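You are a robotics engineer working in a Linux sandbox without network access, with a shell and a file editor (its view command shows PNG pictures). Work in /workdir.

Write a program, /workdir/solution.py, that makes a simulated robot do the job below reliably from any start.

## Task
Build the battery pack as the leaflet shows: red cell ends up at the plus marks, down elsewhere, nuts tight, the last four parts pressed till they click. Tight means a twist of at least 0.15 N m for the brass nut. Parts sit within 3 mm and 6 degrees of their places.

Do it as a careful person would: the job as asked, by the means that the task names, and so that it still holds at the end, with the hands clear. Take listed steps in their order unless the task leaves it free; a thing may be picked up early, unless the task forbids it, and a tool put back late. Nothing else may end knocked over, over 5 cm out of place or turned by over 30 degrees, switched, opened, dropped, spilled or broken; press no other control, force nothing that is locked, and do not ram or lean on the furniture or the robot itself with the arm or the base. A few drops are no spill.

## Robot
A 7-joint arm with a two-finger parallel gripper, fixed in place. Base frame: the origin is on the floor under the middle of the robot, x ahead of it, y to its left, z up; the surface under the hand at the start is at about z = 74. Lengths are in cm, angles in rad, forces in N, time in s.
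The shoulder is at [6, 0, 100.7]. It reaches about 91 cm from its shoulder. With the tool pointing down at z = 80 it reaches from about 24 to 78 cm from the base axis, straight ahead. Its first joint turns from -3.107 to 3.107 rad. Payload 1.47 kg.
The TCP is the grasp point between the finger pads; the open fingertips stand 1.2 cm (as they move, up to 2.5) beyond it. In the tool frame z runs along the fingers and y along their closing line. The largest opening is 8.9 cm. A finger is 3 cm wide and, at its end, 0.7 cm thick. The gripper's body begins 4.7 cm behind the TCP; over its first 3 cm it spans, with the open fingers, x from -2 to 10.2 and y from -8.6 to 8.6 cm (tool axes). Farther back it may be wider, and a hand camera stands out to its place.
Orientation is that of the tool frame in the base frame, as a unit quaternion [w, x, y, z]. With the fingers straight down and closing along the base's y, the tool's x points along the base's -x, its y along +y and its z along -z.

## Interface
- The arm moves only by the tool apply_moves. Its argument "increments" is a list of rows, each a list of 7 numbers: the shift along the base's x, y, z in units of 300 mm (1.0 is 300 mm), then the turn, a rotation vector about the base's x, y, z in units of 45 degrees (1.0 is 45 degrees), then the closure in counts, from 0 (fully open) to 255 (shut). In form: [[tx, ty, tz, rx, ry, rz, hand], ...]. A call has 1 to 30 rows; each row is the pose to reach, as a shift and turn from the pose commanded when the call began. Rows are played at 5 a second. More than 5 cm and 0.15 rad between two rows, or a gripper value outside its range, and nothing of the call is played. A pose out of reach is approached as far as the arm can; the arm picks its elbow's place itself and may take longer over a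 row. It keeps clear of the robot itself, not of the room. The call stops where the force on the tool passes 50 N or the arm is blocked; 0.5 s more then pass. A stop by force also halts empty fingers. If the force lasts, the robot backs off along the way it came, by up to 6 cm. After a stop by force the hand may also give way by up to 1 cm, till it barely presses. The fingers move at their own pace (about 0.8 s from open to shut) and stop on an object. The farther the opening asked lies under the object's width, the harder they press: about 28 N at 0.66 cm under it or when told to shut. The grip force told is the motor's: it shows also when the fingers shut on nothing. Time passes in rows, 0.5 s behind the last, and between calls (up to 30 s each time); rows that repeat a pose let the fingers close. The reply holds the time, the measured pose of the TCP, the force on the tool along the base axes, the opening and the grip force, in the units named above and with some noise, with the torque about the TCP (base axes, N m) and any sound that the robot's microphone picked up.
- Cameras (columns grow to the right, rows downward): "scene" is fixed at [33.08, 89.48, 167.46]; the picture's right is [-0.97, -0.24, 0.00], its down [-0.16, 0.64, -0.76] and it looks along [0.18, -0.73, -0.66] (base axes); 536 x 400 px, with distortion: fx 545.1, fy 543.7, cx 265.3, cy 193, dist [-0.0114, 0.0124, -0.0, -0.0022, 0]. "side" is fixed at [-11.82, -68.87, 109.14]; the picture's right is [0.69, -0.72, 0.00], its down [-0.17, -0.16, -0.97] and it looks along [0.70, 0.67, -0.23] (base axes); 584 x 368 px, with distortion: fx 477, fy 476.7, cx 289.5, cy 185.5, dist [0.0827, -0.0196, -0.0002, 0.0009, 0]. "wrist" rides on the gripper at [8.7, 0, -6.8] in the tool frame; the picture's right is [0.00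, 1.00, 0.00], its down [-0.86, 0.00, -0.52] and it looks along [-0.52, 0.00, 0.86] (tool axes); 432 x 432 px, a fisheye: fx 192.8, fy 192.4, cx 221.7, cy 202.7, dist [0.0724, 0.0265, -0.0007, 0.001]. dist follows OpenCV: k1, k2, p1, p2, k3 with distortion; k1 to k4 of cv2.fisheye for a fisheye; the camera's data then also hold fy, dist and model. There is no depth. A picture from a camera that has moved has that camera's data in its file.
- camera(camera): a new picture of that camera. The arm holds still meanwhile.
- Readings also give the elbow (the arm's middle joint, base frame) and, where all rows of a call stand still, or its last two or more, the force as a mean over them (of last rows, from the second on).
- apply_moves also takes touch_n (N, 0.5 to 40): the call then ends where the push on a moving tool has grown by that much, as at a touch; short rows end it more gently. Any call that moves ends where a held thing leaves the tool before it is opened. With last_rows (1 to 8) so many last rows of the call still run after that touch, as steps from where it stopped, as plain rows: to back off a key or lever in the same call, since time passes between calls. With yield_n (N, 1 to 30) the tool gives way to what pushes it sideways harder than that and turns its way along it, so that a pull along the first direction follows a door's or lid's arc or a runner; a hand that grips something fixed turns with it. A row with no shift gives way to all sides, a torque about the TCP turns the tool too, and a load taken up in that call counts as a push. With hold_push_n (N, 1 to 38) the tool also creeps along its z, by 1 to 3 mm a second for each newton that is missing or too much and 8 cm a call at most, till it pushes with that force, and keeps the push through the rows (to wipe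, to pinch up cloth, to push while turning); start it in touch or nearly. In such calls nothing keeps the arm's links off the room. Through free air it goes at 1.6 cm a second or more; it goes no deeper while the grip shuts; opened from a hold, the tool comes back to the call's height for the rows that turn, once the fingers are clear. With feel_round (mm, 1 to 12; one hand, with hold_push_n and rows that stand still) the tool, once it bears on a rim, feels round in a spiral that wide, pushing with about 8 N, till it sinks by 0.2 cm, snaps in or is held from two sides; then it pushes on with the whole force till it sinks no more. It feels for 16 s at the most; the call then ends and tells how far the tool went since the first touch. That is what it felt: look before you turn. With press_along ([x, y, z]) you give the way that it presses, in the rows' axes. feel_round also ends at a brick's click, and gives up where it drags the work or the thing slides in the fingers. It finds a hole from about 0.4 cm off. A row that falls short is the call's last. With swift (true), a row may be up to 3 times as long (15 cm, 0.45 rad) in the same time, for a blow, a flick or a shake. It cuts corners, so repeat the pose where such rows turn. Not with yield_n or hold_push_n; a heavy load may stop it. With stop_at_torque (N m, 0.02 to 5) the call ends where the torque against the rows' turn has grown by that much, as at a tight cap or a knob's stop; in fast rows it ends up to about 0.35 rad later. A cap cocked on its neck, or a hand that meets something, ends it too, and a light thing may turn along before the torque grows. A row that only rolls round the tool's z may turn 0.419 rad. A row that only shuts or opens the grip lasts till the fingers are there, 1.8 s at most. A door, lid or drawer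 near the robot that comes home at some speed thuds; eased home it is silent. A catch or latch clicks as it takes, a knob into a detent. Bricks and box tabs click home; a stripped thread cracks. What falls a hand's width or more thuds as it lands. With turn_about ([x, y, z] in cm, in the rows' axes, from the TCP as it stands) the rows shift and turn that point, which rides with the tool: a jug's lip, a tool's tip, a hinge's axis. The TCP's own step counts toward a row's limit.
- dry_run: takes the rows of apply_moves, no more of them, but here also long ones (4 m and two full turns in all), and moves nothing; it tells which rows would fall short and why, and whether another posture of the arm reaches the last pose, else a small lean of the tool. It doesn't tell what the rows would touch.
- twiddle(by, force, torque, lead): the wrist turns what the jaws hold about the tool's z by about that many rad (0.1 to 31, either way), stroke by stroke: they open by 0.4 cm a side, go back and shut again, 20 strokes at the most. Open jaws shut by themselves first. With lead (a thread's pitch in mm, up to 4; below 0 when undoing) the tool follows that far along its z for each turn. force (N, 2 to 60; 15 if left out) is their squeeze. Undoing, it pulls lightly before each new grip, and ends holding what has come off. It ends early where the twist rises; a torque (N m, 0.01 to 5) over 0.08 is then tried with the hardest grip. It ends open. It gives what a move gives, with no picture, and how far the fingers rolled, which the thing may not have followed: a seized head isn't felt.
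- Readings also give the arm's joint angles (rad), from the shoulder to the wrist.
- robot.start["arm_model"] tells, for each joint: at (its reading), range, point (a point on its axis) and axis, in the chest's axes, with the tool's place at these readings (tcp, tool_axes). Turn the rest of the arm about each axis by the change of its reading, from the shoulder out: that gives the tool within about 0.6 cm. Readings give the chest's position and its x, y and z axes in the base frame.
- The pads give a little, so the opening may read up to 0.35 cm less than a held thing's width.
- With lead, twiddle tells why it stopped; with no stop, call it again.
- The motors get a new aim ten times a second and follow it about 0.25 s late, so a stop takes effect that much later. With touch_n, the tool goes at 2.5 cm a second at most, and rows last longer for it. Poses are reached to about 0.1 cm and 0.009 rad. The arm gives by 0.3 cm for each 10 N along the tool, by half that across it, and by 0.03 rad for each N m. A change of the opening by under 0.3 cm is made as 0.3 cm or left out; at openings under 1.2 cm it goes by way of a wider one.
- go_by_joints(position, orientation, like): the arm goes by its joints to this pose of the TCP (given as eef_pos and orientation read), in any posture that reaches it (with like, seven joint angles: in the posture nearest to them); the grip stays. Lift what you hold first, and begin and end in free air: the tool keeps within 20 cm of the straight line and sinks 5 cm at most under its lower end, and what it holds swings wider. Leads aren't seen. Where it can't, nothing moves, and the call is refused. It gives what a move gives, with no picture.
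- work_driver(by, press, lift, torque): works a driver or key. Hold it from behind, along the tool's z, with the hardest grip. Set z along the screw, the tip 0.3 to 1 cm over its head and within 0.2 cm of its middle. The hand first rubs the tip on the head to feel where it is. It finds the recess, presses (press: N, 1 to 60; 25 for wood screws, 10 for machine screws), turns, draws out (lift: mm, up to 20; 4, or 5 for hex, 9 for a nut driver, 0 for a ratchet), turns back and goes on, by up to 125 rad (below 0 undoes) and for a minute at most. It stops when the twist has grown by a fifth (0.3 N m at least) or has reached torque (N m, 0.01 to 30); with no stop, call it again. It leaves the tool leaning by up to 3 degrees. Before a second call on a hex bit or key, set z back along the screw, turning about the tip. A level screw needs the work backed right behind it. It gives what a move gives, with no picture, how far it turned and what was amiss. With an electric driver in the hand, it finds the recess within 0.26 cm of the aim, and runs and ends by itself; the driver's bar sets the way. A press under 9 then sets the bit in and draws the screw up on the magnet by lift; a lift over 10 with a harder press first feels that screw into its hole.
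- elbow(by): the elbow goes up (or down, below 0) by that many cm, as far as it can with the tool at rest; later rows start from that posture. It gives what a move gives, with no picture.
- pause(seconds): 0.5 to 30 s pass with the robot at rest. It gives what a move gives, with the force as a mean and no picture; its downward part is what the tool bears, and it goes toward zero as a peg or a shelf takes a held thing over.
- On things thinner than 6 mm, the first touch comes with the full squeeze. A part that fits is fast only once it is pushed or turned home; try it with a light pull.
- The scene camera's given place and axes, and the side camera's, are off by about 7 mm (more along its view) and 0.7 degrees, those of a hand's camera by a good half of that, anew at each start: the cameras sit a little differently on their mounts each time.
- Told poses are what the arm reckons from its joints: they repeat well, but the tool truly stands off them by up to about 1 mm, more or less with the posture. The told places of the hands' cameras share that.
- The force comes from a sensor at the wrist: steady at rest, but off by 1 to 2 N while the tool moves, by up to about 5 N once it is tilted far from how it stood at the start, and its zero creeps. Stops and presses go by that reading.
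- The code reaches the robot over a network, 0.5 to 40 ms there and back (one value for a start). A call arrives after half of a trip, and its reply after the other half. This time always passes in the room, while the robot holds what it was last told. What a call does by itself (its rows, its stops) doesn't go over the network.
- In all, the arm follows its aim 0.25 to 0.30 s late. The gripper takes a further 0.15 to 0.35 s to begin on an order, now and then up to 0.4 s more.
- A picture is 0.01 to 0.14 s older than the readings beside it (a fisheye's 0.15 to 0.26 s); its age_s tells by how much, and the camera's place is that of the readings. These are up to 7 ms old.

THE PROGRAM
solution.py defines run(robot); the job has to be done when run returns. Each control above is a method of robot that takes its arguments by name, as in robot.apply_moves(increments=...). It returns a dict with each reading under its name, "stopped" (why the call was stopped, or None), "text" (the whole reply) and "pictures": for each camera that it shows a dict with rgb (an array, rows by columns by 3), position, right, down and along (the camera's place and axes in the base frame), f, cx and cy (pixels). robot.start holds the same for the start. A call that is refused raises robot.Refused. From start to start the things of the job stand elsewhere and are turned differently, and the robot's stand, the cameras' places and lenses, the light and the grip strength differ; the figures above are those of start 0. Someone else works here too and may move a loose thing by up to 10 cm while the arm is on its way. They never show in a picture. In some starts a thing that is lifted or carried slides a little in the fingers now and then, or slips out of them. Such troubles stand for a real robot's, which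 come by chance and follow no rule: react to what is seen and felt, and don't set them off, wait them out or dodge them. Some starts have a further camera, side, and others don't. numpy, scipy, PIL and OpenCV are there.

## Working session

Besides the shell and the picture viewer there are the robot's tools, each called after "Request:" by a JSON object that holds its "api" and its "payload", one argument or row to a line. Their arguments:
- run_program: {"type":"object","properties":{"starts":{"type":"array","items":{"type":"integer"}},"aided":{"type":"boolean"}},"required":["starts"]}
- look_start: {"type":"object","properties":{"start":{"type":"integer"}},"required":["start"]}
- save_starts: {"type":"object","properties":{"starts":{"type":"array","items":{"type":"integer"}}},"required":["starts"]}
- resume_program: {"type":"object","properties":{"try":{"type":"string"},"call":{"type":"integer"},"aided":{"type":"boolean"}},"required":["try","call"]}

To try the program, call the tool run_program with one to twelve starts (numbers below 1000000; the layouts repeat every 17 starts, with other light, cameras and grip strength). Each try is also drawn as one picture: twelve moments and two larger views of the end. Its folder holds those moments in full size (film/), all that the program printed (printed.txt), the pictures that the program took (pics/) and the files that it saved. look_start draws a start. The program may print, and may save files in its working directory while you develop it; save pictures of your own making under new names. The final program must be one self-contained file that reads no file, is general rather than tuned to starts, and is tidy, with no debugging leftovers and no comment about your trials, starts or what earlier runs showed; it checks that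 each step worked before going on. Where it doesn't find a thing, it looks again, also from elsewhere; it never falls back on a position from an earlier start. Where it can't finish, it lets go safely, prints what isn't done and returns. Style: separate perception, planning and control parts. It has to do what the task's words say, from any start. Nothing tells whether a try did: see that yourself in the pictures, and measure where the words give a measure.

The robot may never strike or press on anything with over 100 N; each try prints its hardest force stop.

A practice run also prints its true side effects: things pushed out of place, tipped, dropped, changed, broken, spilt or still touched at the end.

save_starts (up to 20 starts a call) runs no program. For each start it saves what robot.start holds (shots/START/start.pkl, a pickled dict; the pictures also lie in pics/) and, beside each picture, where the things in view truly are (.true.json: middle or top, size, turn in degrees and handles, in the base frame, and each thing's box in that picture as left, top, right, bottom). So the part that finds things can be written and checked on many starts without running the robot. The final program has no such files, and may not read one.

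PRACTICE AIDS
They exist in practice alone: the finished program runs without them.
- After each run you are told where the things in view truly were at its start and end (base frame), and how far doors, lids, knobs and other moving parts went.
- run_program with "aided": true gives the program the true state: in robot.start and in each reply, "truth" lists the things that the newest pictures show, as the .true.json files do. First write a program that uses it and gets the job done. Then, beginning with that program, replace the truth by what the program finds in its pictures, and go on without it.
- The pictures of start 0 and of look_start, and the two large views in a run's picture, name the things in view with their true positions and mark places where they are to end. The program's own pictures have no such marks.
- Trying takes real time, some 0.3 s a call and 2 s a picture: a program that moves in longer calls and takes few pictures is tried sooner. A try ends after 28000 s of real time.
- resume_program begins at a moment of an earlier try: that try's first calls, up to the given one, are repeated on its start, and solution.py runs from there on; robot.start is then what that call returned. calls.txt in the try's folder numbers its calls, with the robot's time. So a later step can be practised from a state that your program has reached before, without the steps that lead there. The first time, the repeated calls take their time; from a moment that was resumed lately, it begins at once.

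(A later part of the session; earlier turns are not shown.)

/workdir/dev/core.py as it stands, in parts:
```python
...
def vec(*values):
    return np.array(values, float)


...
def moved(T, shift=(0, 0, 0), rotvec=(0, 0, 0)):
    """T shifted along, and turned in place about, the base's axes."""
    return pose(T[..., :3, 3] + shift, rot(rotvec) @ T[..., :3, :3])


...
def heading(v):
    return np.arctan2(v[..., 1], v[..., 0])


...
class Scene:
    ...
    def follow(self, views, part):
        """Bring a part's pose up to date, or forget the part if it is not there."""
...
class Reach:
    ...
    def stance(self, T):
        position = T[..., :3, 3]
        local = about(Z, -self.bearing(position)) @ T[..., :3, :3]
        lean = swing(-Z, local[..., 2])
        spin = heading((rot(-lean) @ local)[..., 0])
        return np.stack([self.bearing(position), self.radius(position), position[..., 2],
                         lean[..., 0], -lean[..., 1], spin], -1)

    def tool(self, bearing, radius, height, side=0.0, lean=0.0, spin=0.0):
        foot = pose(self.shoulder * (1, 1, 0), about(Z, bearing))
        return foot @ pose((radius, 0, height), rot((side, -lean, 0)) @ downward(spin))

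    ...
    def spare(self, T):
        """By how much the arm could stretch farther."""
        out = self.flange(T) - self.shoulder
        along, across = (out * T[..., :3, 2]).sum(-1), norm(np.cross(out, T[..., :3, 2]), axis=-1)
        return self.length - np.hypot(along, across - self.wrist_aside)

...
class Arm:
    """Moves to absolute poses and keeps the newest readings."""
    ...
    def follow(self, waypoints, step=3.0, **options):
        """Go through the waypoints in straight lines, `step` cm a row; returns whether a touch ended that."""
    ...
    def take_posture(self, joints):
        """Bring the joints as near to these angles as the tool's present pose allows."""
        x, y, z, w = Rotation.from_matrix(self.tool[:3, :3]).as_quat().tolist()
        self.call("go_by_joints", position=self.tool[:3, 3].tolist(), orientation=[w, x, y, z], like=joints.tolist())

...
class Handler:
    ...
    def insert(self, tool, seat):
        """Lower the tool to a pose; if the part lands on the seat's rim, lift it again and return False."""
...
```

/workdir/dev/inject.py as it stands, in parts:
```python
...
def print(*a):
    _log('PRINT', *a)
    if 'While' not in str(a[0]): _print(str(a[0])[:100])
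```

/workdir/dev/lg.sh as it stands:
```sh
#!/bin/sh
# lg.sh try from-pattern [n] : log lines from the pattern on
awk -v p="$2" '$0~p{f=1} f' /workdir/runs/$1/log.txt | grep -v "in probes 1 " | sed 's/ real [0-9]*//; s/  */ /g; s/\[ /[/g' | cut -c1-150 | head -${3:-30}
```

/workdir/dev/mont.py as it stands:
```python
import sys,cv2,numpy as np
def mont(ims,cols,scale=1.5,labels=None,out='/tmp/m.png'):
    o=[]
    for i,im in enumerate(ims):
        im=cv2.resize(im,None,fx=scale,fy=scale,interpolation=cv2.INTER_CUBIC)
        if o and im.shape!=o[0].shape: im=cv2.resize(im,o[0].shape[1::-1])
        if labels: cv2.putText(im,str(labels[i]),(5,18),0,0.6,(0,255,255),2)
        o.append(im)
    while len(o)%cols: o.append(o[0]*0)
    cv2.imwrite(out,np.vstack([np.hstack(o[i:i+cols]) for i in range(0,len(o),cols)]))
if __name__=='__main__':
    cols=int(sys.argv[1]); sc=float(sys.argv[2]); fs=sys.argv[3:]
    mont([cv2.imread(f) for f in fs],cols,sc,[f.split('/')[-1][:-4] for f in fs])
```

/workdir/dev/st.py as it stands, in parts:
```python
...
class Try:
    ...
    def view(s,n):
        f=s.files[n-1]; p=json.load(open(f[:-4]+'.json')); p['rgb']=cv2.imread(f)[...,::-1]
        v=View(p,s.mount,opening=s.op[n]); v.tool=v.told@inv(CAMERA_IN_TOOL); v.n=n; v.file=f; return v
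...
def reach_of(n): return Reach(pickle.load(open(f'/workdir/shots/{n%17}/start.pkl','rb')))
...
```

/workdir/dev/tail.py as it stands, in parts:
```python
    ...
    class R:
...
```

Request:
{"api": "run_program", "payload": {
  "starts": [72,73,85,86,88,91,93,94,95,101],
  "aided": true
}}

```text
start 72: the program ran to its end; ended at 2210 s after 1085 calls; force stops 0; side effects: none; picture: runs/037_start72/film.png
truly, at the start (base frame, cm): battery cell middle [38.9, 35.4, 77.2], turned 83.0 degrees; battery cell middle [59.0, 30.2, 77.8], turned 90.0 degrees; battery cell middle [63.4, 30.2, 77.8], turned 90.0 degrees; battery cell middle [58.9, 34.6, 77.8], turned 90.0 degrees; battery cell middle [59.3, 43.5, 77.2], turned 53.0 degrees; battery cell middle [72.2, 30.2, 77.8], turned 90.0 degrees; battery cell middle [72.1, 34.6, 77.8], turned 90.0 degrees; battery cell middle [37.3, 19.5, 77.2], turned -90.0 degrees; battery cell middle [67.8, 30.2, 77.8], turned 90.0 degrees; battery cell middle [63.3, 34.6, 77.8], turned 90.0 degrees; contact plate middle [71.6, -0.7, 76.1], turned 172.0 degrees; brass nut middle [70.1, 24.4, 74.7], turned 137.0 degrees; brass nut middle [72.2, 18.7, 74.7], turned 96.0 degrees; circuit board middle [71.5, 17.0, 75.8], turned -1.0 degrees; pack case middle [50.9, -19.2, 77.0], turned 40.0 degrees; blade fuse middle [47.0, 18.9, 74.4], turned -117.0 degrees
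truly, at the end (base frame, cm): battery cell middle [56.3, 13.0, 78.5], turned 49.0 degrees; battery cell middle [58.9, 15.4, 78.5], turned 146.0 degrees; battery cell middle [58.9, 17.7, 78.5], turned -3.0 degrees; battery cell middle [56.3, 15.4, 78.5], turned 73.0 degrees; battery cell middle [56.3, 8.3, 78.5], turned -41.0 degrees; battery cell middle [56.3, 17.7, 78.5], turned 89.0 degrees; battery cell middle [56.3, 10.6, 78.5], turned 87.0 degrees; battery cell middle [58.9, 13.0, 78.5], turned -34.0 degrees; battery cell middle [58.9, 10.7, 78.5], turned 146.0 degrees; battery cell middle [58.9, 8.3, 78.5], turned 138.0 degrees; contact plate middle [57.7, 13.0, 82.6], turned -90.0 degrees; brass nut middle [57.6, 6.4, 83.1], turned 95.0 degrees; circuit board middle [57.7, 13.0, 83.3], turned -90.0 degrees; pack case middle [57.6, 13.0, 81.0], turned -90.0 degrees; blade fuse middle [57.6, 18.0, 86.4], turned 90.0 degrees; terminal guard middle [57.6, 11.8, 85.5], turned -90.0 degrees
While placing the left nut: the arm fell short of its aim
While placing the case: the case has slipped out of the fingers
While placing the case: the case has moved
The battery pack is built.

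start 73: the program ran to its end; ended at 1981 s after 937 calls; force stops 0; side effects: none; picture: runs/037_start73/film.png
truly, at the start (base frame, cm): battery cell middle [44.1, 7.9, 77.2], turned -36.0 degrees; battery cell middle [56.7, 17.3, 77.8], turned 90.0 degrees; battery cell middle [62.5, 13.4, 77.2], turned -63.0 degrees; battery cell middle [56.7, 21.7, 77.8], turned 90.0 degrees; battery cell middle [66.0, 32.9, 77.2], turned 137.0 degrees; battery cell middle [74.0, 10.0, 77.2], turned -164.0 degrees; battery cell middle [69.9, 21.7, 77.8], turned 90.0 degrees; battery cell middle [48.9, 6.1, 77.2], turned 81.0 degrees; battery cell middle [65.5, 17.3, 77.8], turned 90.0 degrees; battery cell middle [61.1, 21.7, 77.8], turned 90.0 degrees; contact plate middle [47.4, -6.4, 75.3], turned -114.0 degrees; brass nut middle [68.3, 8.0, 74.7], turned 113.0 degrees; brass nut middle [68.6, -11.5, 74.7], turned 96.0 degrees; circuit board middle [80.7, -30.7, 75.0], turned 46.0 degrees; pack case middle [44.0, -22.3, 77.0], turned 9.0 degrees; blade fuse middle [74.7, -14.2, 74.4], turned 82.0 degrees
truly, at the end (base frame, cm): battery cell middle [58.9, -6.7, 78.5], turned 3.0 degrees; battery cell middle [58.9, 0.3, 78.5], turned 147.0 degrees; battery cell middle [58.9, -2.0, 78.5], turned -170.0 degrees; battery cell middle [56.3, 0.4, 78.5], turned 79.0 degrees; battery cell middle [56.3, -6.7, 78.5], turned 51.0 degrees; battery cell middle [56.3, 2.7, 78.5], turned -160.0 degrees; battery cell middle [56.3, -4.3, 78.5], turned 79.0 degrees; battery cell middle [58.9, 2.7, 78.5], turned 20.0 degrees; battery cell middle [58.9, -4.3, 78.5], turned -24.0 degrees; battery cell middle [56.3, -2.0, 78.5], turned 63.0 degrees; contact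 plate middle [57.7, -2.1, 82.6], turned 90.0 degrees; brass nut middle [57.6, -8.6, 83.1], turned 24.0 degrees; brass nut middle [57.6, 4.6, 83.1], turned 143.0 degrees; circuit board middle [57.7, -2.1, 83.3], turned 90.0 degrees; pack case middle [57.6, -2.0, 81.0], turned -90.0 degrees; blade fuse middle [57.6, 3.0, 86.4], turned 90.0 degrees
The battery pack is built.

start 85: the program ran to its end; ended at 2267 s after 1069 calls; force stops 0; side effects: none; picture: runs/037_start85/film.png
truly, at the start (base frame, cm): battery cell middle [45.0, 12.5, 77.2], turned 169.0 degrees; battery cell middle [61.7, 12.3, 77.8], turned 90.0 degrees; battery cell middle [72.6, 8.0, 77.2], turned 136.0 degrees; battery cell middle [61.7, 16.7, 77.8], turned 90.0 degrees; battery cell middle [70.5, 16.7, 77.8], turned 90.0 degrees; battery cell middle [80.8, 14.2, 77.2], turned -18.0 degrees; battery cell middle [74.9, 16.7, 77.8], turned 90.0 degrees; battery cell middle [57.3, 12.3, 77.8], turned 90.0 degrees; battery cell middle [70.5, 12.3, 77.8], turned 90.0 degrees; battery cell middle [55.6, 23.7, 77.2], turned -17.0 degrees; contact plate middle [48.2, -31.1, 74.8], turned 111.0 degrees; brass nut middle [82.6, 7.7, 74.7], turned -63.0 degrees; brass nut middle [80.5, -2.8, 74.7], turned 158.0 degrees; circuit board middle [86.9, -32.0, 75.9], turned 121.0 degrees; pack case middle [45.9, -4.3, 77.0], turned -174.0 degrees; blade fuse middle [49.8, 11.7, 74.4], turned -70.0 degrees
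truly, at the end (base frame, cm): battery cell middle [61.3, -2.3, 78.5], turned 162.0 degrees; battery cell middle [63.9, -4.6, 78.5], turned 35.0 degrees; battery cell middle [63.9, -2.3, 78.5], turned 76.0 degrees; battery cell middle [61.4, -4.6, 78.5], turned 90.0 degrees; battery cell middle [64.0, -11.7, 78.5], turned -154.0 degrees; battery cell middle [61.3, -7.0, 78.5], turned -5.0 degrees; battery cell middle [61.3, -9.3, 78.5], turned 108.0 degrees; battery cell middle [63.9, -7.0, 78.5], turned -12.0 degrees; battery cell middle [63.9, -9.3, 78.5], turned 34.0 degrees; battery cell middle [61.3, -11.7, 78.5], turned -109.0 degrees; contact plate middle [62.7, -6.9, 82.6], turned 90.0 degrees; brass nut middle [62.6, -13.6, 83.1], turned -3.0 degrees; brass nut middle [62.6, -0.4, 83.1], turned 71.0 degrees; circuit board middle [62.7, -6.9, 83.3], turned 89.0 degrees; pack case middle [62.6, -7.0, 81.0], turned -90.0 degrees; blade fuse middle [62.6, -2.0, 86.4], turned 90.0 degrees
While placing cell 5 of the back row: stopped in row 12: the held thing left the tool; the commanded pose is now the measured one
While placing the left nut: the nut has moved
The battery pack is built.

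start 86: the program ran to its end; ended at 1925 s after 923 calls; force stops 0; side effects: pack fuse is still touched; picture: runs/037_start86/film.png
truly, at the start (base frame, cm): battery cell middle [38.4, -31.9, 77.2], turned -127.0 degrees; battery cell middle [32.3, -51.7, 77.8], turned 0.0 degrees; battery cell middle [32.3, -56.1, 77.8], turned 0.0 degrees; battery cell middle [36.7, -51.7, 77.8], turned 0.0 degrees; battery cell middle [48.6, -55.3, 77.2], turned -51.0 degrees; battery cell middle [31.7, -69.6, 77.2], turned -123.0 degrees; battery cell middle [36.7, -64.9, 77.8], turned 0.0 degrees; battery cell middle [25.3, -42.4, 77.2], turned 1.0 degrees; battery cell middle [32.3, -60.5, 77.8], turned 0.0 degrees; battery cell middle [45.1, -62.4, 77.2], turned -141.0 degrees; contact plate middle [-13.9, -43.4, 74.8], turned 119.0 degrees; brass nut middle [24.3, -67.1, 74.7], turned -69.0 degrees; brass nut middle [25.6, -58.0, 74.7], turned -32.0 degrees; circuit board middle [-2.7, -69.5, 75.2], turned 169.0 degrees; pack case middle [7.2, -39.3, 77.0], turned 1.0 degrees; blade fuse middle [26.9, -36.3, 74.4], turned -61.0 degrees
truly, at the end (base frame, cm): battery cell middle [17.7, -51.2, 78.5], turned -161.0 degrees; battery cell middle [15.3, -53.8, 78.5], turned 56.0 degrees; battery cell middle [13.0, -53.8, 78.5], turned 58.0 degrees; battery cell middle [15.4, -51.3, 78.5], turned -21.0 degrees; battery cell middle [8.3, -51.2, 78.5], turned -116.0 degrees; battery cell middle [8.3, -53.9, 78.5], turned -85.0 degrees; battery cell middle [10.7, -51.2, 78.5], turned 13.0 degrees; battery cell middle [17.7, -53.8, 78.5], turned -75.0 degrees; battery cell middle [10.6, -53.8, 78.5], turned 76.0 degrees; battery cell middle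 [13.0, -51.2, 78.5], turned -148.0 degrees; contact plate middle [13.0, -52.6, 82.6], turned 180.0 degrees; brass nut middle [6.4, -52.6, 83.1], turned -41.0 degrees; brass nut middle [19.6, -52.6, 83.1], turned -70.0 degrees; circuit board middle [13.0, -52.6, 83.3], turned 180.0 degrees; pack case middle [13.0, -52.6, 81.0], turned 180.0 degrees; blade fuse middle [-0.1, -8.2, 74.5], turned 103.0 degrees
While placing the fuse: the arm fell short of its aim
Stopped: the arm fell short of its aim. Not done: clicking in the fuse.

start 88: the program ran to its end; ended at 2130 s after 1023 calls; force stops 0; side effects: none; picture: runs/037_start88/film.png
truly, at the start (base frame, cm): battery cell middle [45.0, 18.7, 77.2], turned -159.0 degrees; battery cell middle [61.7, 12.3, 77.8], turned 90.0 degrees; battery cell middle [66.1, 12.3, 77.8], turned 90.0 degrees; battery cell middle [61.7, 16.7, 77.8], turned 90.0 degrees; battery cell middle [72.2, 26.2, 77.2], turned 175.0 degrees; battery cell middle [80.6, 1.1, 77.2], turned 88.0 degrees; battery cell middle [74.9, 16.7, 77.8], turned 90.0 degrees; battery cell middle [47.8, 1.9, 77.2], turned -165.0 degrees; battery cell middle [70.5, 12.3, 77.8], turned 90.0 degrees; battery cell middle [63.3, 25.7, 77.2], turned 65.0 degrees; contact plate middle [67.4, -36.4, 76.4], turned -68.0 degrees; brass nut middle [75.2, 4.7, 74.7], turned 105.0 degrees; brass nut middle [69.8, 4.3, 74.7], turned 28.0 degrees; circuit board middle [81.5, -39.6, 75.2], turned 176.0 degrees; pack case middle [46.0, -26.7, 77.0], turned -118.0 degrees; blade fuse middle [51.3, -4.0, 74.4], turned -128.0 degrees
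truly, at the end (base frame, cm): battery cell middle [61.3, -2.3, 78.5], turned -163.0 degrees; battery cell middle [63.9, -4.6, 78.5], turned 146.0 degrees; battery cell middle [63.9, -11.7, 78.5], turned -12.0 degrees; battery cell middle [61.3, -4.6, 78.5], turned 56.0 degrees; battery cell middle [61.3, -11.7, 78.5], turned -21.0 degrees; battery cell middle [63.9, -7.0, 78.5], turned -1.0 degrees; battery cell middle [61.3, -9.3, 78.5], turned 121.0 degrees; battery cell middle [63.9, -2.3, 78.5], turned 129.0 degrees; battery cell middle [63.9, -9.3, 78.5], turned -9.0 degrees; battery cell middle [61.3, -6.9, 78.5], turned 32.0 degrees; contact plate middle [62.6, -6.9, 82.6], turned -90.0 degrees; brass nut middle [62.6, -13.6, 83.1], turned 10.0 degrees; brass nut middle [62.6, -0.4, 83.1], turned 41.0 degrees; circuit board middle [62.6, -6.9, 83.3], turned 90.0 degrees; pack case middle [62.6, -7.0, 81.0], turned -90.0 degrees; blade fuse middle [62.6, -1.9, 86.4], turned 90.0 degrees
While placing cell 5 of the front row: stopped in row 7: the held thing left the tool; the commanded pose is now the measured one
The battery pack is built.

start 91: the program ran to its end; ended at 2190 s after 1086 calls; force stops 0; side effects: none; picture: runs/037_start91/film.png
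truly, at the start (base frame, cm): battery cell middle [38.1, 7.3, 77.2], turned -162.0 degrees; battery cell middle [57.6, 12.5, 77.8], turned 94.0 degrees; battery cell middle [63.7, 9.6, 77.2], turned 88.0 degrees; battery cell middle [57.2, 16.9, 77.8], turned 94.0 degrees; battery cell middle [77.9, 23.8, 77.2], turned -147.0 degrees; battery cell middle [70.7, 13.5, 77.8], turned 94.0 degrees; battery cell middle [70.4, 17.9, 77.8], turned 94.0 degrees; battery cell middle [37.4, -4.6, 77.2], turned 104.0 degrees; battery cell middle [66.4, 13.2, 77.8], turned 94.0 degrees; battery cell middle [61.1, 20.5, 77.2], turned -7.0 degrees; contact plate middle [69.7, -23.4, 75.7], turned 145.0 degrees; brass nut middle [66.1, 4.8, 74.7], turned 52.0 degrees; brass nut middle [65.1, -0.7, 74.7], turned 104.0 degrees; circuit board middle [72.1, -11.8, 76.1], turned 173.0 degrees; pack case middle [39.9, -23.5, 77.0], turned -102.0 degrees; blade fuse middle [43.9, -0.5, 74.4], turned -127.0 degrees
truly, at the end (base frame, cm): battery cell middle [58.8, -11.7, 78.5], turned -106.0 degrees; battery cell middle [58.8, -4.6, 78.5], turned 34.0 degrees; battery cell middle [58.8, -2.3, 78.5], turned 19.0 degrees; battery cell middle [56.3, -4.6, 78.5], turned 81.0 degrees; battery cell middle [56.2, -11.7, 78.5], turned -49.0 degrees; battery cell middle [56.3, -2.3, 78.5], turned 97.0 degrees; battery cell middle [56.3, -9.3, 78.5], turned 59.0 degrees; battery cell middle [58.8, -6.9, 78.5], turned 24.0 degrees; battery cell middle [58.8, -9.3, 78.5], turned -10.0 degrees; battery cell middle [56.3, -7.0, 78.5], turned -56.0 degrees; contact plate middle [57.5, -7.0, 82.6], turned 90.0 degrees; brass nut middle [57.5, -13.6, 83.1], turned 107.0 degrees; brass nut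 middle [57.5, -0.4, 83.1], turned 60.0 degrees; circuit board middle [57.5, -7.0, 83.3], turned 90.0 degrees; pack case middle [57.6, -7.0, 81.0], turned -90.0 degrees; blade fuse middle [57.5, -1.9, 86.4], turned 90.0 degrees
While placing the right nut: stopped in row 12: the held thing left the tool; the commanded pose is now the measured one
The battery pack is built.

start 93: the program ran to its end; ended at 1928 s after 921 calls; force stops 0; side effects: none; picture: runs/037_start93/film.png
truly, at the start (base frame, cm): battery cell middle [45.1, 36.2, 77.2], turned -128.0 degrees; battery cell middle [56.7, 32.3, 77.8], turned 90.0 degrees; battery cell middle [61.1, 32.3, 77.8], turned 90.0 degrees; battery cell middle [56.7, 36.7, 77.8], turned 90.0 degrees; battery cell middle [73.1, 42.9, 77.2], turned -19.0 degrees; battery cell middle [67.5, 22.9, 77.2], turned -159.0 degrees; battery cell middle [69.9, 36.7, 77.8], turned 90.0 degrees; battery cell middle [42.3, 28.8, 77.2], turned -137.0 degrees; battery cell middle [65.5, 32.3, 77.8], turned 90.0 degrees; battery cell middle [61.1, 36.7, 77.8], turned 90.0 degrees; contact plate middle [65.3, 7.9, 75.7], turned -90.0 degrees; brass nut middle [72.2, 25.8, 74.7], turned -16.0 degrees; brass nut middle [76.7, 19.1, 74.7], turned 139.0 degrees; circuit board middle [72.8, -1.8, 75.0], turned -93.0 degrees; pack case middle [52.7, -14.2, 79.0], turned -93.0 degrees; blade fuse middle [50.9, 6.3, 74.8], turned -66.0 degrees
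truly, at the end (base frame, cm): battery cell middle [56.3, 13.0, 78.5], turned -154.0 degrees; battery cell middle [58.8, 15.3, 78.5], turned 146.0 degrees; battery cell middle [58.8, 13.0, 78.5], turned 148.0 degrees; battery cell middle [56.2, 15.3, 78.5], turned 72.0 degrees; battery cell middle [56.3, 8.2, 78.5], turned 65.0 degrees; battery cell middle [58.8, 17.7, 78.5], turned 108.0 degrees; battery cell middle [56.2, 10.6, 78.5], turned 85.0 degrees; battery cell middle [58.9, 8.3, 78.5], turned -107.0 degrees; battery cell middle [58.8, 10.6, 78.5], turned 146.0 degrees; battery cell middle [56.2, 17.7, 78.5], turned 97.0 degrees; contact plate middle [57.6, 12.9, 82.6], turned -90.0 degrees; brass nut middle [57.6, 19.6, 83.1], turned 31.0 degrees; brass nut middle [57.6, 6.4, 83.1], turned -154.0 degrees; circuit board middle [57.6, 12.9, 83.3], turned -90.0 degrees; pack case middle [57.6, 13.0, 81.0], turned -90.0 degrees; blade fuse middle [57.6, 17.9, 86.4], turned 90.0 degrees
The battery pack is built.

start 94: the program ran to its end; ended at 910 s after 513 calls; force stops 0; side effects: none; picture: runs/037_start94/film.png
truly, at the start (base frame, cm): battery cell middle [45.7, 21.5, 77.2], turned -137.0 degrees; battery cell middle [59.6, 13.4, 77.8], turned 83.0 degrees; battery cell middle [71.6, 2.8, 77.2], turned -56.0 degrees; battery cell middle [60.1, 17.8, 77.8], turned 83.0 degrees; battery cell middle [68.8, 16.7, 77.8], turned 83.0 degrees; battery cell middle [72.7, 11.8, 77.8], turned 83.0 degrees; battery cell middle [73.2, 16.2, 77.8], turned 83.0 degrees; battery cell middle [49.1, 12.1, 77.2], turned -106.0 degrees; battery cell middle [68.3, 12.4, 77.8], turned 83.0 degrees; battery cell middle [64.5, 17.3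, 77.8], turned 83.0 degrees; contact plate middle [54.6, -29.4, 75.8], turned 73.0 degrees; brass nut middle [66.9, 6.0, 74.7], turned 23.0 degrees; brass nut middle [76.6, 1.3, 74.7], turned 78.0 degrees; circuit board middle [64.9, -41.1, 76.2], turned -129.0 degrees; pack case middle [46.9, -7.6, 77.0], turned 112.0 degrees; blade fuse middle [80.2, -24.8, 74.4], turned -140.0 degrees
truly, at the end (base frame, cm): battery cell middle [61.2, -11.7, 78.5], turned 144.0 degrees; battery cell middle [63.9, -9.4, 78.5], turned -70.0 degrees; battery cell middle [63.9, -2.3, 78.5], turned -126.0 degrees; battery cell middle [61.3, -4.7, 78.5], turned 56.0 degrees; battery cell middle [61.3, -7.0, 78.5], turned 55.0 degrees; battery cell middle [63.9, -7.0, 78.5], turned 34.0 degrees; battery cell middle [61.3, -9.4, 78.5], turned 66.0 degrees; battery cell middle [63.9, -11.7, 78.5], turned -64.0 degrees; battery cell middle [63.9, -4.7, 78.5], turned 35.0 degrees; battery cell middle [61.2, -2.3, 78.5], turned 104.0 degrees; contact plate middle [53.8, -28.7, 75.2], turned 73.0 degrees; brass nut middle [66.9, 6.0, 74.7], turned 23.0 degrees; brass nut middle [76.6, 1.3, 74.7], turned 78.0 degrees; circuit board middle [64.9, -41.1, 76.2], turned -129.0 degrees; pack case middle [46.9, -7.6, 77.0], turned 112.0 degrees; blade fuse middle [80.2, -24.8, 74.4], turned -140.0 degrees
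While placing the contact plate: stopped in row 5: the held thing left the tool; the commanded pose is now the measured one
While placing the contact plate: the fingers did not get hold of the plate
While placing the contact plate: the fingers did not get hold of the plate
While placing the contact plate: the fingers did not get hold of the plate
Stopped: dev abort. Not done: placing the contact plate, screwing on the left nut, screwing on the right nut, tightening the nuts,

start 95: the program ran to its end; ended at 2076 s after 1011 calls; force stops 0; side effects: none; picture: runs/037_start95/film.png
truly, at the start (base frame, cm): battery cell middle [46.5, 39.3, 77.2], turned -118.0 degrees; battery cell middle [56.4, 23.9, 77.8], turned 90.0 degrees; battery cell middle [60.8, 23.9, 77.8], turned 90.0 degrees; battery cell middle [56.4, 28.3, 77.8], turned 90.0 degrees; battery cell middle [65.2, 28.3, 77.8], turned 90.0 degrees; battery cell middle [76.1, 35.3, 77.2], turned -117.0 degrees; battery cell middle [69.6, 28.3, 77.8], turned 90.0 degrees; battery cell middle [52.0, 24.0, 77.8], turned 90.0 degrees; battery cell middle [65.2, 23.9, 77.8], turned 90.0 degrees; battery cell middle [65.9, 35.6, 77.2], turned -22.0 degrees; contact plate middle [61.0, -14.7, 76.4], turned 93.0 degrees; brass nut middle [77.7, 9.0, 74.7], turned 174.0 degrees; brass nut middle [66.7, 17.7, 74.7], turned 73.0 degrees; circuit board middle [68.3, -6.4, 75.2], turned 109.0 degrees; pack case middle [42.6, -3.8, 77.0], turned -77.0 degrees; blade fuse middle [76.6, 28.7, 74.4], turned -3.0 degrees
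truly, at the end (base frame, cm): battery cell middle [56.3, 3.3, 78.5], turned 130.0 degrees; battery cell middle [58.8, 10.4, 78.5], turned 148.0 degrees; battery cell middle [58.9, 12.7, 78.5], turned 12.0 degrees; battery cell middle [56.3, 10.4, 78.5], turned 40.0 degrees; battery cell middle [58.9, 3.3, 78.5], turned 118.0 degrees; battery cell middle [56.2, 8.0, 78.5], turned -119.0 degrees; battery cell middle [56.2, 5.7, 78.5], turned 57.0 degrees; battery cell middle [58.9, 8.0, 78.5], turned 158.0 degrees; battery cell middle [58.9, 5.7, 78.5], turned 147.0 degrees; battery cell middle [56.2, 12.7, 78.5], turned -36.0 degrees; contact plate middle [57.6, 8.0, 82.6], turned -90.0 degrees; brass nut middle [57.6, 1.5, 83.1], turned -120.0 degrees; brass nut middle [57.6, 14.7, 83.1], turned -42.0 degrees; circuit board middle [57.6, 8.0, 83.3], turned -90.0 degrees; pack case middle [57.6, 8.1, 81.0], turned -90.0 degrees; blade fuse middle [57.6, 13.0, 86.4], turned 90.0 degrees
The battery pack is built.

start 101: the program ran to its end; ended at 2038 s after 1001 calls; force stops 0; side effects: none; picture: runs/037_start101/film.png
truly, at the start (base frame, cm): battery cell middle [36.2, 3.8, 77.2], turned 73.0 degrees; battery cell middle [61.7, 12.3, 77.8], turned 90.0 degrees; battery cell middle [65.6, 8.7, 77.2], turned 124.0 degrees; battery cell middle [61.7, 16.7, 77.8], turned 90.0 degrees; battery cell middle [70.5, 16.7, 77.8], turned 90.0 degrees; battery cell middle [71.9, 6.3, 77.2], turned -144.0 degrees; battery cell middle [74.9, 16.7, 77.8], turned 90.0 degrees; battery cell middle [45.9, 12.5, 77.2], turned -115.0 degrees; battery cell middle [70.5, 12.3, 77.8], turned 90.0 degrees; battery cell middle [63.6, 28.0, 77.2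], turned -95.0 degrees; contact plate middle [49.3, -25.6, 74.8], turned -99.0 degrees; brass nut middle [69.4, -1.3, 74.7], turned 151.0 degrees; brass nut middle [75.8, -2.7, 74.7], turned -84.0 degrees; circuit board middle [68.7, -36.3, 75.8], turned 73.0 degrees; pack case middle [59.7, -38.5, 77.0], turned 91.0 degrees; blade fuse middle [45.2, -11.5, 74.4], turned 113.0 degrees
truly, at the end (base frame, cm): battery cell middle [61.3, -7.0, 78.5], turned 74.0 degrees; battery cell middle [63.9, -4.7, 78.5], turned 28.0 degrees; battery cell middle [63.9, -2.3, 78.5], turned 58.0 degrees; battery cell middle [61.3, -4.6, 78.5], turned 70.0 degrees; battery cell middle [63.9, -11.7, 78.5], turned 131.0 degrees; battery cell middle [63.9, -7.0, 78.5], turned 120.0 degrees; battery cell middle [61.3, -9.3, 78.5], turned 110.0 degrees; battery cell middle [61.3, -2.3, 78.5], turned -121.0 degrees; battery cell middle [63.8, -9.4, 78.5], turned 33.0 degrees; battery cell middle [61.2, -11.7, 78.5], turned -176.0 degrees; contact plate middle [62.5, -7.0, 82.6], turned -90.0 degrees; brass nut middle [62.6, -0.4, 83.1], turned 118.0 degrees; brass nut middle [62.6, -13.6, 83.1], turned -164.0 degrees; circuit board middle [62.5, -7.0, 83.3], turned 90.0 degrees; pack case middle [62.6, -7.0, 81.0], turned -90.0 degrees; blade fuse middle [62.6, -2.1, 86.4], turned 90.0 degrees
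The battery pack is built.
```

```bash
cd /workdir; tail -14 runs/037_start86/log.txt | cut -c1-160; echo; sh dev/lg.sh 037_start94 "seen plate" 16; echo; sh dev/lg.sh 037_start72 "seen nut" 16; echo;  sh dev/lg.sh 037_start72 "seen case" 22
```

```text
1783 #179   seen case [ 12.98 -52.54  80.91] t0 err[-0.02  0.06 -0.09] dt0 s0.70
1797 #182   seen cap [ 17.7  -61.5   74.84] t0 s0.98
1797 #182 transfer cap c1.2 w4.1 tilt 0/0 to [ 11.78 -52.53  84.81] real 1793
1823 #184   in probes 1  [-0.01 -0.   -0.02] [ 0.1 -1.1  0.8]
1842 #187   seen cap [ 11.79 -52.55  85.58] t0 s0.98
1858 #187   EVENT snap None [ 11.82 -52.59  88.77] [ 0.4 -1.9 21.1] 0.0
1861 #187   press True
1876 #190   seen cap [ 11.77 -52.54  85.48] t0 s0.98
1891 #193   seen fuse [ 26.87 -36.27  74.45] t90 err[-0.03  0.03  0.05] dt0 s0.95
1891 #193 transfer fuse c4.2 w2.9 tilt 30/60 to [ 17.98 -52.55  85.22] real 1875
1922 #195   EVENT thud None [ 21.58 -44.94  92.72] [ 0.3 -0.8  0.1] 4.0
1923 #195 PRINT While placing the fuse: the arm fell short of its aim
1924 #195 PRINT Stopped: the arm fell short of its aim. Not done: clicking in the fuse.
1925 #195 END real 1913

 746 #104 seen plate [54.6 -29.35 75.79] t15 err[0. 0.05 -0.01] dt-0 s0.99
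 746 #104 transfer plate c1.5 w4.9 tilt 15/0 to [62.58 -6.99 81.85]
 763 #105 EVENT None stopped in row 5: the held thing left the tool; the commanded pose is now the measured one [54.74 -27.93 89.22] [0.8 -0.2 -0.2] 2
 765 #105 PRINT While placing the contact plate: stopped in row 5: the held thing left the tool; the commanded pose is now the measured one
 768 #105 unwound [0.05 0.3 -0.68] [-0.48 0.25 -0.05]
 783 #108 NEW plate [53.75 -29.15 75.64] t20 err[0.05 0.05 0.04] dt1 s0.96
 797 #111 seen plate [53.73 -29.15 75.63] t20 err[0.03 0.05 0.03] dt1 s0.99
 797 #111 transfer plate c2.8 w0.6 tilt 12/8 to [62.58 -6.99 81.85]
 816 #112 PRINT While placing the contact plate: the fingers did not get hold of the plate
 847 #118 seen plate [53.91 -28.69 75.2 ] t5 err[0.01 0.01 -0. ] dt0 s0.99
 847 #118 transfer plate c1.4 w4.9 tilt 5/0 to [62.58 -6.99 81.85]
 866 #119 PRINT While placing the contact plate: the fingers did not get hold of the plate
 881 #122 seen plate [53.87 -28.69 75.19] t6 err[0.07 0.01 -0.01] dt1 s0.99
 894 #125 seen plate [53.87 -28.67 75.19] t6 err[0.07 0.03 -0.01] dt1 s0.98
 894 #125 transfer plate c2.0 w4.9 tilt 6/0 to [62.58 -6.99 81.85]
 907 #126 PRINT While placing the contact plate: the fingers did not get hold of the plate

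 820 #112 seen nut [72.28 18.75 74.78] t0 err[0.08 0.05 0.08] dt0 s0.86
 837 #115 seen board [71.5 17. 75.7] t41 err[-0. -0. -0.1] dt1 s0.82
 837 #115 STAGE board c1.5 w2.8 tilt 26/15 to [34.57 41.03 74.04]
 890 #120 seen board [34.6 41.26 74.69] t0 err[-0. -0.04 0.09] dt0 s0.96
 894 #120 unwound [0.04 0.13 0.98] [0.93 0.08 0.04]
 913 #123 PRINT While placing the left nut: the arm fell short of its aim
 917 #123 unwound [0.56 0.26 -0.36] [0.31 0.25 -0.07]
 937 #126 unwound [0.15 0.25 0.12] [0.15 0.25 0.12]
 952 #129 seen nut [72.24 18.73 74.78] t0 err[0.04 0.03 0.08] dt0 s0.92
 952 #129 transfer nut c0.1 w2.2 tilt 0/0 to [57.58 19.58 83.79]
 994 #134 seen nut [57.63 19.6 83.71] t0 err[0.03 -0. 0.01] dt0 s0.86
1074 #135 screw 27.3 0.05 (18.675, False) [(156.0, 83.4)]
1120 #136 screw 8.7 0.05 (8.674, False) [(18.0, 83.3)]
1134 #139 seen nut [57.61 19.62 83.29] t0 err[0.01 0.02 -0.01] dt0 s0.87
1147 #142 seen nut [70.14 24.4 74.78] t0 err[0.04 -0. 0.08] dt0 s0.92
1147 #142 transfer nut c0.4 w2.2 tilt 0/0 to [57.61 6.4 83.79]

1652 #172 seen case [50.87 -19.17 77.01] t90 err[-0.03 0.03 0.01] dt0 s0.92
1652 #172 STAGE case c2.6 w3.4 tilt 0/0 to [50.34 -14.3 77.02]
1686 #174 PRINT While placing the case: the case has slipped out of the fingers
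1698 #177 NEW case [45.79 -16.34 77.01] t90 err[-0.01 -0.04 0.01] dt0 s0.95
1704 #177 unwound [0.29 -0.13 -0.75] [-0.46 -0.09 -0.04]
1718 #180 seen case [45.81 -16.3 77.01] t90 err[0.01 0. 0.01] dt0 s0.89
1718 #180 STAGE case c3.7 w3.4 tilt 38/53 to [46.02 -15.96 74.05]
1735 #181 PRINT While placing the case: the case has moved
1739 #181 unwound [-0.36 -0.09 -0.16] [-0.36 -0.09 -0.16]
1753 #184 LOST case [45.81 -16.3 77.01] t90 err[-6.19 1.7 0.01] dt0
1753 #184 NEW case [52.3 -17.89 77.01] t90 err[0.3 0.11 0.01] dt0 s0.46
1770 #187 seen case [52.06 -17.99 77.01] t90 err[0.06 0.01 0.01] dt0 s0.92
1770 #187 STAGE case c3.7 w3.4 tilt 38/53 to [46.02 -15.96 74.05]
1823 #192 seen case [46.04 -15.99 79.05] t0 err[0.04 0.01 0.05] dt0 s0.79
1835 #195 seen case [46.04 -15.99 79.05] t0 err[0.04 0.01 0.05] dt0 s0.85
1835 #195 transfer case c0.4 w6.0 tilt 0/0 to [57.59 13. 76.11]
1891 #200 seen case [57.62 13.02 81.06] t0 err[0.02 0.02 -0.04] dt0 s0.81
1908 #200 EVENT snap None [57.65 12.76 88.43] [2.3 0.5 30.8] 0.0
1910 #200 press True
1927 #203 seen case [57.58 13.02 80.93] t0 err[-0.02 0.02 -0.07] dt0 s0.77
1943 #206 seen cap [72.32 3.62 74.85] t0 s0.98
1943 #206 transfer cap c1.2 w4.1 tilt 0/0 to [57.57 11.81 84.83]
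```

View /workdir/runs/037_start86/film.png

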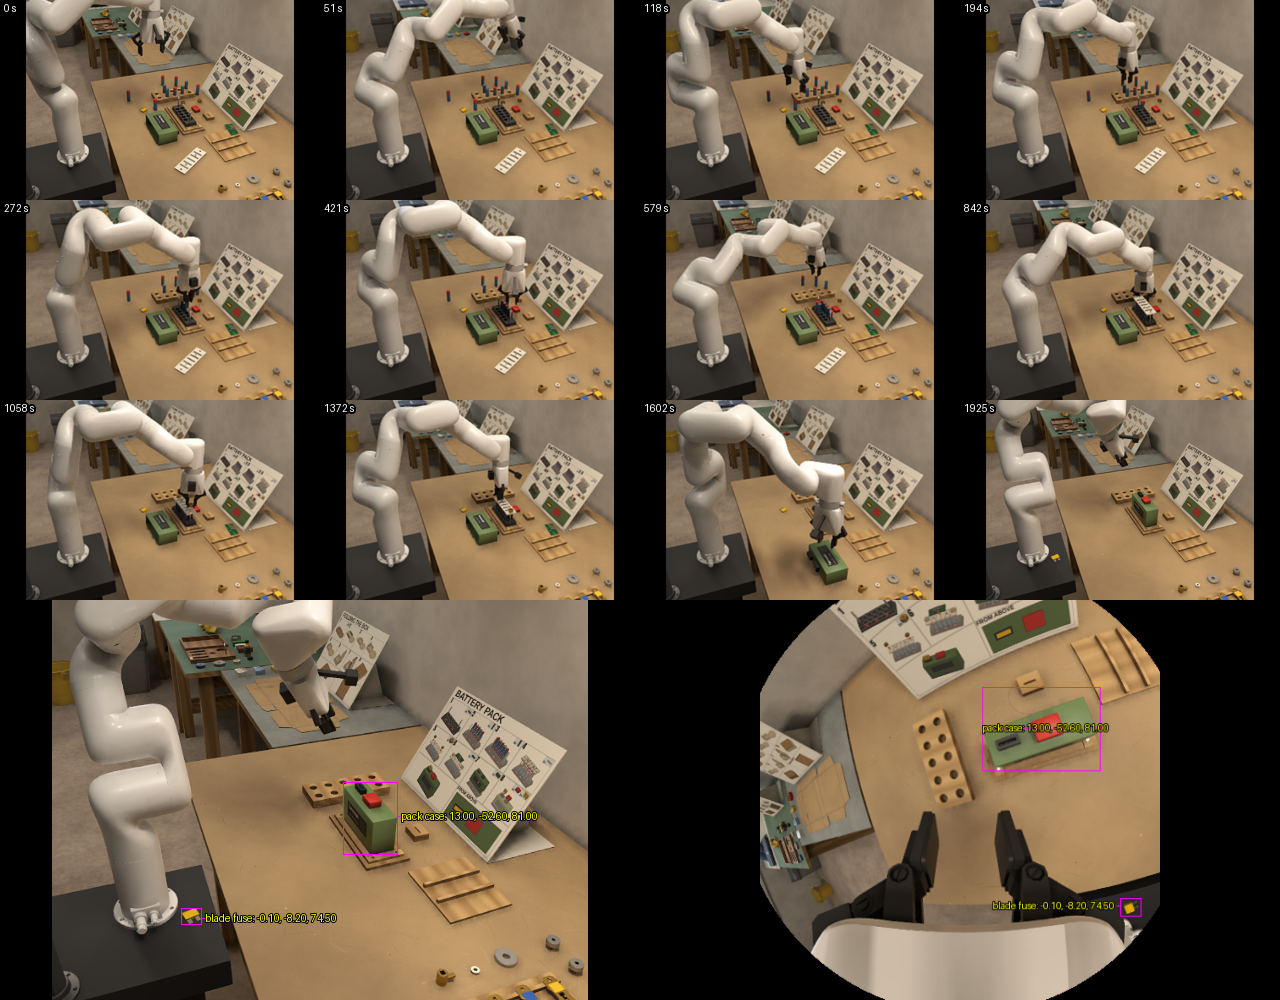

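```bash
cd /workdir && tail -22 runs/037_start86/calls.txt | tr '\n' ';'; echo; awk '$2>885 && $2<920' runs/037_start72/calls.txt | tr '\n' ';'; cat dev/trace.py; python - <<'EOF'
import sys; sys.path.insert(0,'/workdir/dev')
from st import *
t=Try('037_start86'); R=reach_of(86)
for n in (193,194,195): T=t.view(n).tool; print(n,T[:3,3],R.stance(T),R.spare(T))
t=Try('037_start72')
for n in range(118,125): T=t.view(n).tool; print(n,T[:3,3],R.stance(T),R.spare(T))
EOF
```

```text
902 1890.8 s camera;903 1893.8 s apply_moves;904 1895.8 s apply_moves;905 1901.0 s apply_moves;906 1902.0 s pause;907 1902.0 s camera;908 1904.6 s apply_moves;909 1905.9 s apply_moves;910 1910.6 s apply_moves;911 1911.5 s apply_moves;912 1912.5 s pause;913 1912.5 s camera;914 1913.7 s apply_moves;915 1914.5 s apply_moves;916 1915.2 s apply_moves;917 1916.0 s apply_moves;918 1918.0 s apply_moves;919 1920.5 s apply_moves;920 1921.7 s apply_moves;921 1922.8 s apply_moves;922 1924.2 s apply_moves;923 1925.0 s apply_moves;
492 889.1 s apply_moves;493 890.1 s pause;494 890.1 s camera;495 891.9 s apply_moves;496 893.8 s go_by_joints;497 898.2 s apply_moves;498 899.2 s pause;499 899.2 s camera;500 904.0 s apply_moves;501 905.0 s pause;502 905.0 s camera;503 909.8 s apply_moves;504 910.8 s pause;505 910.8 s camera;506 913.3 s apply_moves;507 915.8 s apply_moves;508 916.9 s go_by_joints;509 918.9 s apply_moves;510 919.9 s pause;511 919.9 s camera;import sys; sys.path.insert(0,'/workdir/dev')
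from t_survey import *
import core
def trace(name,k,at):
    t=Try(name); sc,V,x=t.scene(20); fp=core.fit_part; lp=core.lay_in_patches
    def f(views,kind,guess,bench,others=()):
        r=fp(views,kind,guess,bench,others)
        if norm(r.middle[:2]-at)<2.5: print('   ',Part(kind,guess),'->',r,r.evidence,'yaw %.0f'%np.degrees(heading(r.pose[:3,0])))
        return r
    def l(views,kind,rest,w,spot):
        r=lp(views,kind,rest,w,spot)
        if norm(spot[:2]-at)<2.5: print(' spot',spot,rest[2,2].round(),r is not None,[v.n for v in views])
        return r
    core.fit_part=f; core.lay_in_patches=l; sc.candidates(search,V,[KINDS[k]],x[0],42); core.fit_part=fp; core.lay_in_patches=lp
if __name__=='__main__':
  for name in ('029_start11','025_start5'):
    sc=Try(name).scene(20,'after')[0]
    for x in {tuple(x['centre']) for x in truth_of(int(name.split('start')[1])) if x['name']=='battery cell'}:
        if min(norm(p.middle-x)+(p.score<.5) for p in sc.parts)>.9: print(name,x); trace(name,'cell',vec(*x[:2]))
  trace('029_start1','fuse',vec(26.5,-36.5))
193 [ 26.86 -36.3   90.33] [-1.05 41.87 90.33 -0.   -0.   -2.  ] 27.70126100441272Traceback (most recent call last):
  File "<stdin>", line 4, in <module>
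  File "/workdir/dev/st.py", line 15, in view
    v=View(p,s.mount,opening=s.op[n]); v.tool=v.told@inv(CAMERA_IN_TOOL); v.n=n; v.file=f; return v
                             ~~~~^^^
KeyError: 194
```

```bash
cd /workdir && cat dev/core.py > solution.py && cat >> solution.py <<'EOF'

def run(robot):
    np.set_printoptions(precision=2, suppress=True, linewidth=200)
    arm = Arm(robot); arm.closure = 255
    f = open('log.txt', 'w')
    def say(*a): print(*a, file=f, flush=True)
    say('start', arm.tool[:3, 3], arm.tool[:3, 2], arm.joints, robot.start['elbow'])
    play = arm.call
    def call(c, **k):
        r = play(c, **k); say(c, arm.tool[:3, 3], arm.joints, r['elbow'], r['stopped'], [l for l in r['text'].split('\n') if 'short' in l]); return r
    arm.call = call
    T = arm.tool
    say(robot.dry_run(increments=[[0, 0, -k / 30, 0, 0, 0, 255] for k in range(1, 5)])['text'])
    for dz in (-1, -2, -2.5, 0, 2):
        try: arm.follow([moved(T, Z * dz)], 0.5)
        except Trouble as t: say(t)
    import pickle
    pickle.dump({k: v for k, v in robot.start.items() if k != 'pictures'}, open('start.pkl', 'wb'))
    b = heading(T[:3, 3] - (6, 0, 0))
    for like in (vec(b, 0.2, 0, 1.7, 0, 1.3, 0), vec(b, 0.2, 0, 2.2, 0, -.5, 0)):
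        try:
            arm.follow([moved(T, Z * 8)], 2); arm.take_posture(like); arm.follow([moved(T, Z * 0)], 2); arm.follow([moved(T, Z * -2.5)], .5)
        except Trouble as t: say(t)
EOF
```

```text
(no output)
```

Request:
{"api": "resume_program", "payload": {
  "try": "037_start86",
  "call": 912,
  "aided": true
}}

```text
start 86: the program ran to its end; ended at 1926 s after 12 calls; force stops 0; side effects: pack fuse is still touched; picture: runs/038_start86/film.png
truly, at the start (base frame, cm): battery cell middle [38.4, -31.9, 77.2], turned -127.0 degrees; battery cell middle [32.3, -51.7, 77.8], turned 0.0 degrees; battery cell middle [32.3, -56.1, 77.8], turned 0.0 degrees; battery cell middle [36.7, -51.7, 77.8], turned 0.0 degrees; battery cell middle [48.6, -55.3, 77.2], turned -51.0 degrees; battery cell middle [31.7, -69.6, 77.2], turned -123.0 degrees; battery cell middle [36.7, -64.9, 77.8], turned 0.0 degrees; battery cell middle [25.3, -42.4, 77.2], turned 1.0 degrees; battery cell middle [32.3, -60.5, 77.8], turned 0.0 degrees; battery cell middle [45.1, -62.4, 77.2], turned -141.0 degrees; contact plate middle [-13.9, -43.4, 74.8], turned 119.0 degrees; brass nut middle [24.3, -67.1, 74.7], turned -69.0 degrees; brass nut middle [25.6, -58.0, 74.7], turned -32.0 degrees; circuit board middle [-2.7, -69.5, 75.2], turned 169.0 degrees; pack case middle [7.2, -39.3, 77.0], turned 1.0 degrees; blade fuse middle [26.9, -36.3, 74.4], turned -61.0 degrees
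truly, at the end (base frame, cm): battery cell middle [17.7, -51.2, 78.5], turned -161.0 degrees; battery cell middle [15.3, -53.8, 78.5], turned 56.0 degrees; battery cell middle [13.0, -53.8, 78.5], turned 58.0 degrees; battery cell middle [15.4, -51.3, 78.5], turned -21.0 degrees; battery cell middle [8.3, -51.2, 78.5], turned -116.0 degrees; battery cell middle [8.3, -53.9, 78.5], turned -85.0 degrees; battery cell middle [10.7, -51.2, 78.5], turned 13.0 degrees; battery cell middle [17.7, -53.8, 78.5], turned -75.0 degrees; battery cell middle [10.6, -53.8, 78.5], turned 76.0 degrees; battery cell middle [13.0, -51.2, 78.5], turned -148.0 degrees; contact plate middle [13.0, -52.6, 82.6], turned 180.0 degrees; brass nut middle [6.4, -52.6, 83.1], turned -41.0 degrees; brass nut middle [19.6, -52.6, 83.1], turned -70.0 degrees; circuit board middle [13.0, -52.6, 83.3], turned 180.0 degrees; pack case middle [13.0, -52.6, 81.0], turned 180.0 degrees; blade fuse middle [18.1, -52.5, 97.2], turned -1.0 degrees
```

```bash
cd /workdir && cat $(ls -d runs/* | tail -1)/log.txt | cut -c1-420
```

```text
start [ 18.06 -49.96  90.59] [-0.01 -0.87 -0.5 ] [-3.06 -0.87  1.66  2.68 -0.37 -0.74  1.13] [29.0, -3.3, 119.3]
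would fall short: row 1, 2, 3, 4 (row 1: joint 1 at its end (1 is at the shoulder); short by 0.6 cm and 0.0 rad; another posture of the arm reaches the last pose)
apply_moves [ 17.98 -49.79  90.03] [-3.07 -0.93  1.65  2.68 -0.43 -0.77  1.22] [30.09, -3.41, 117.89] None ['out of reach, approached as far as the arm can: row 2 (row 2: joint 1 at its end (1 is at the shoulder); short by 0.4 cm and 0.017 rad)']
apply_moves [ 18.02 -49.64  89.38] [-3.06 -0.97  1.66  2.68 -0.43 -0.77  1.26] [30.8, -3.21, 116.8] None ['out of reach, approached as far as the arm can: row 2 (row 2: joint 1 at its end (1 is at the shoulder); short by 0.5 cm and 0.017 rad)']
the arm fell short of its aim
apply_moves [ 18.09 -49.58  89.03] [-3.06 -1.04  1.64  2.67 -0.47 -0.8   1.35] [31.79, -3.18, 115.19] None ['out of reach, approached as far as the arm can: row 2 (row 2: joint 1 at its end (1 is at the shoulder); short by 0.5 cm and 0.017 rad)']
the arm fell short of its aim
apply_moves [ 18.08 -49.94  90.49] [-3.06 -0.99  1.6   2.66 -0.52 -0.78  1.33] [30.91, -3.12, 116.7] None []
apply_moves [ 18.02 -49.96  92.61] [-3.01 -0.96  1.51  2.66 -0.6  -0.75  1.35] [30.3, -2.11, 117.8] None []
apply_moves [ 18.07 -49.96  98.63] [-2.82 -0.76  1.26  2.62 -0.81 -0.56  1.33] [25.58, 1.19, 123.02] None []
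go_by_joints [ 18.07 -49.88  98.59] [-2.56 -0.35  1.37  2.69  0.34 -0.44  0.17] [16.28, 0.7, 128.61] None []
apply_moves [ 18.02 -50.    90.56] [-3.06 -0.87  1.66  2.68 -0.37 -0.74  1.13] [29.11, -3.42, 119.2] None []
apply_moves [ 18.06 -49.84  90.11] [-3.06 -0.95  1.65  2.68 -0.42 -0.78  1.23] [30.39, -3.31, 117.38] None ['out of reach, approached as far as the arm can: row 2 (row 2: joint 1 at its end (1 is at the shoulder); short by 0.5 cm and 0.0 rad)']
the arm fell short of its aim
apply_moves [ 18.06 -49.97  98.51] [-2.77 -0.69  1.26  2.63 -0.7  -0.5   1.2 ] [24.0, 1.5, 124.41] None []
go_by_joints was refused: it found no way there; nothing moved
```

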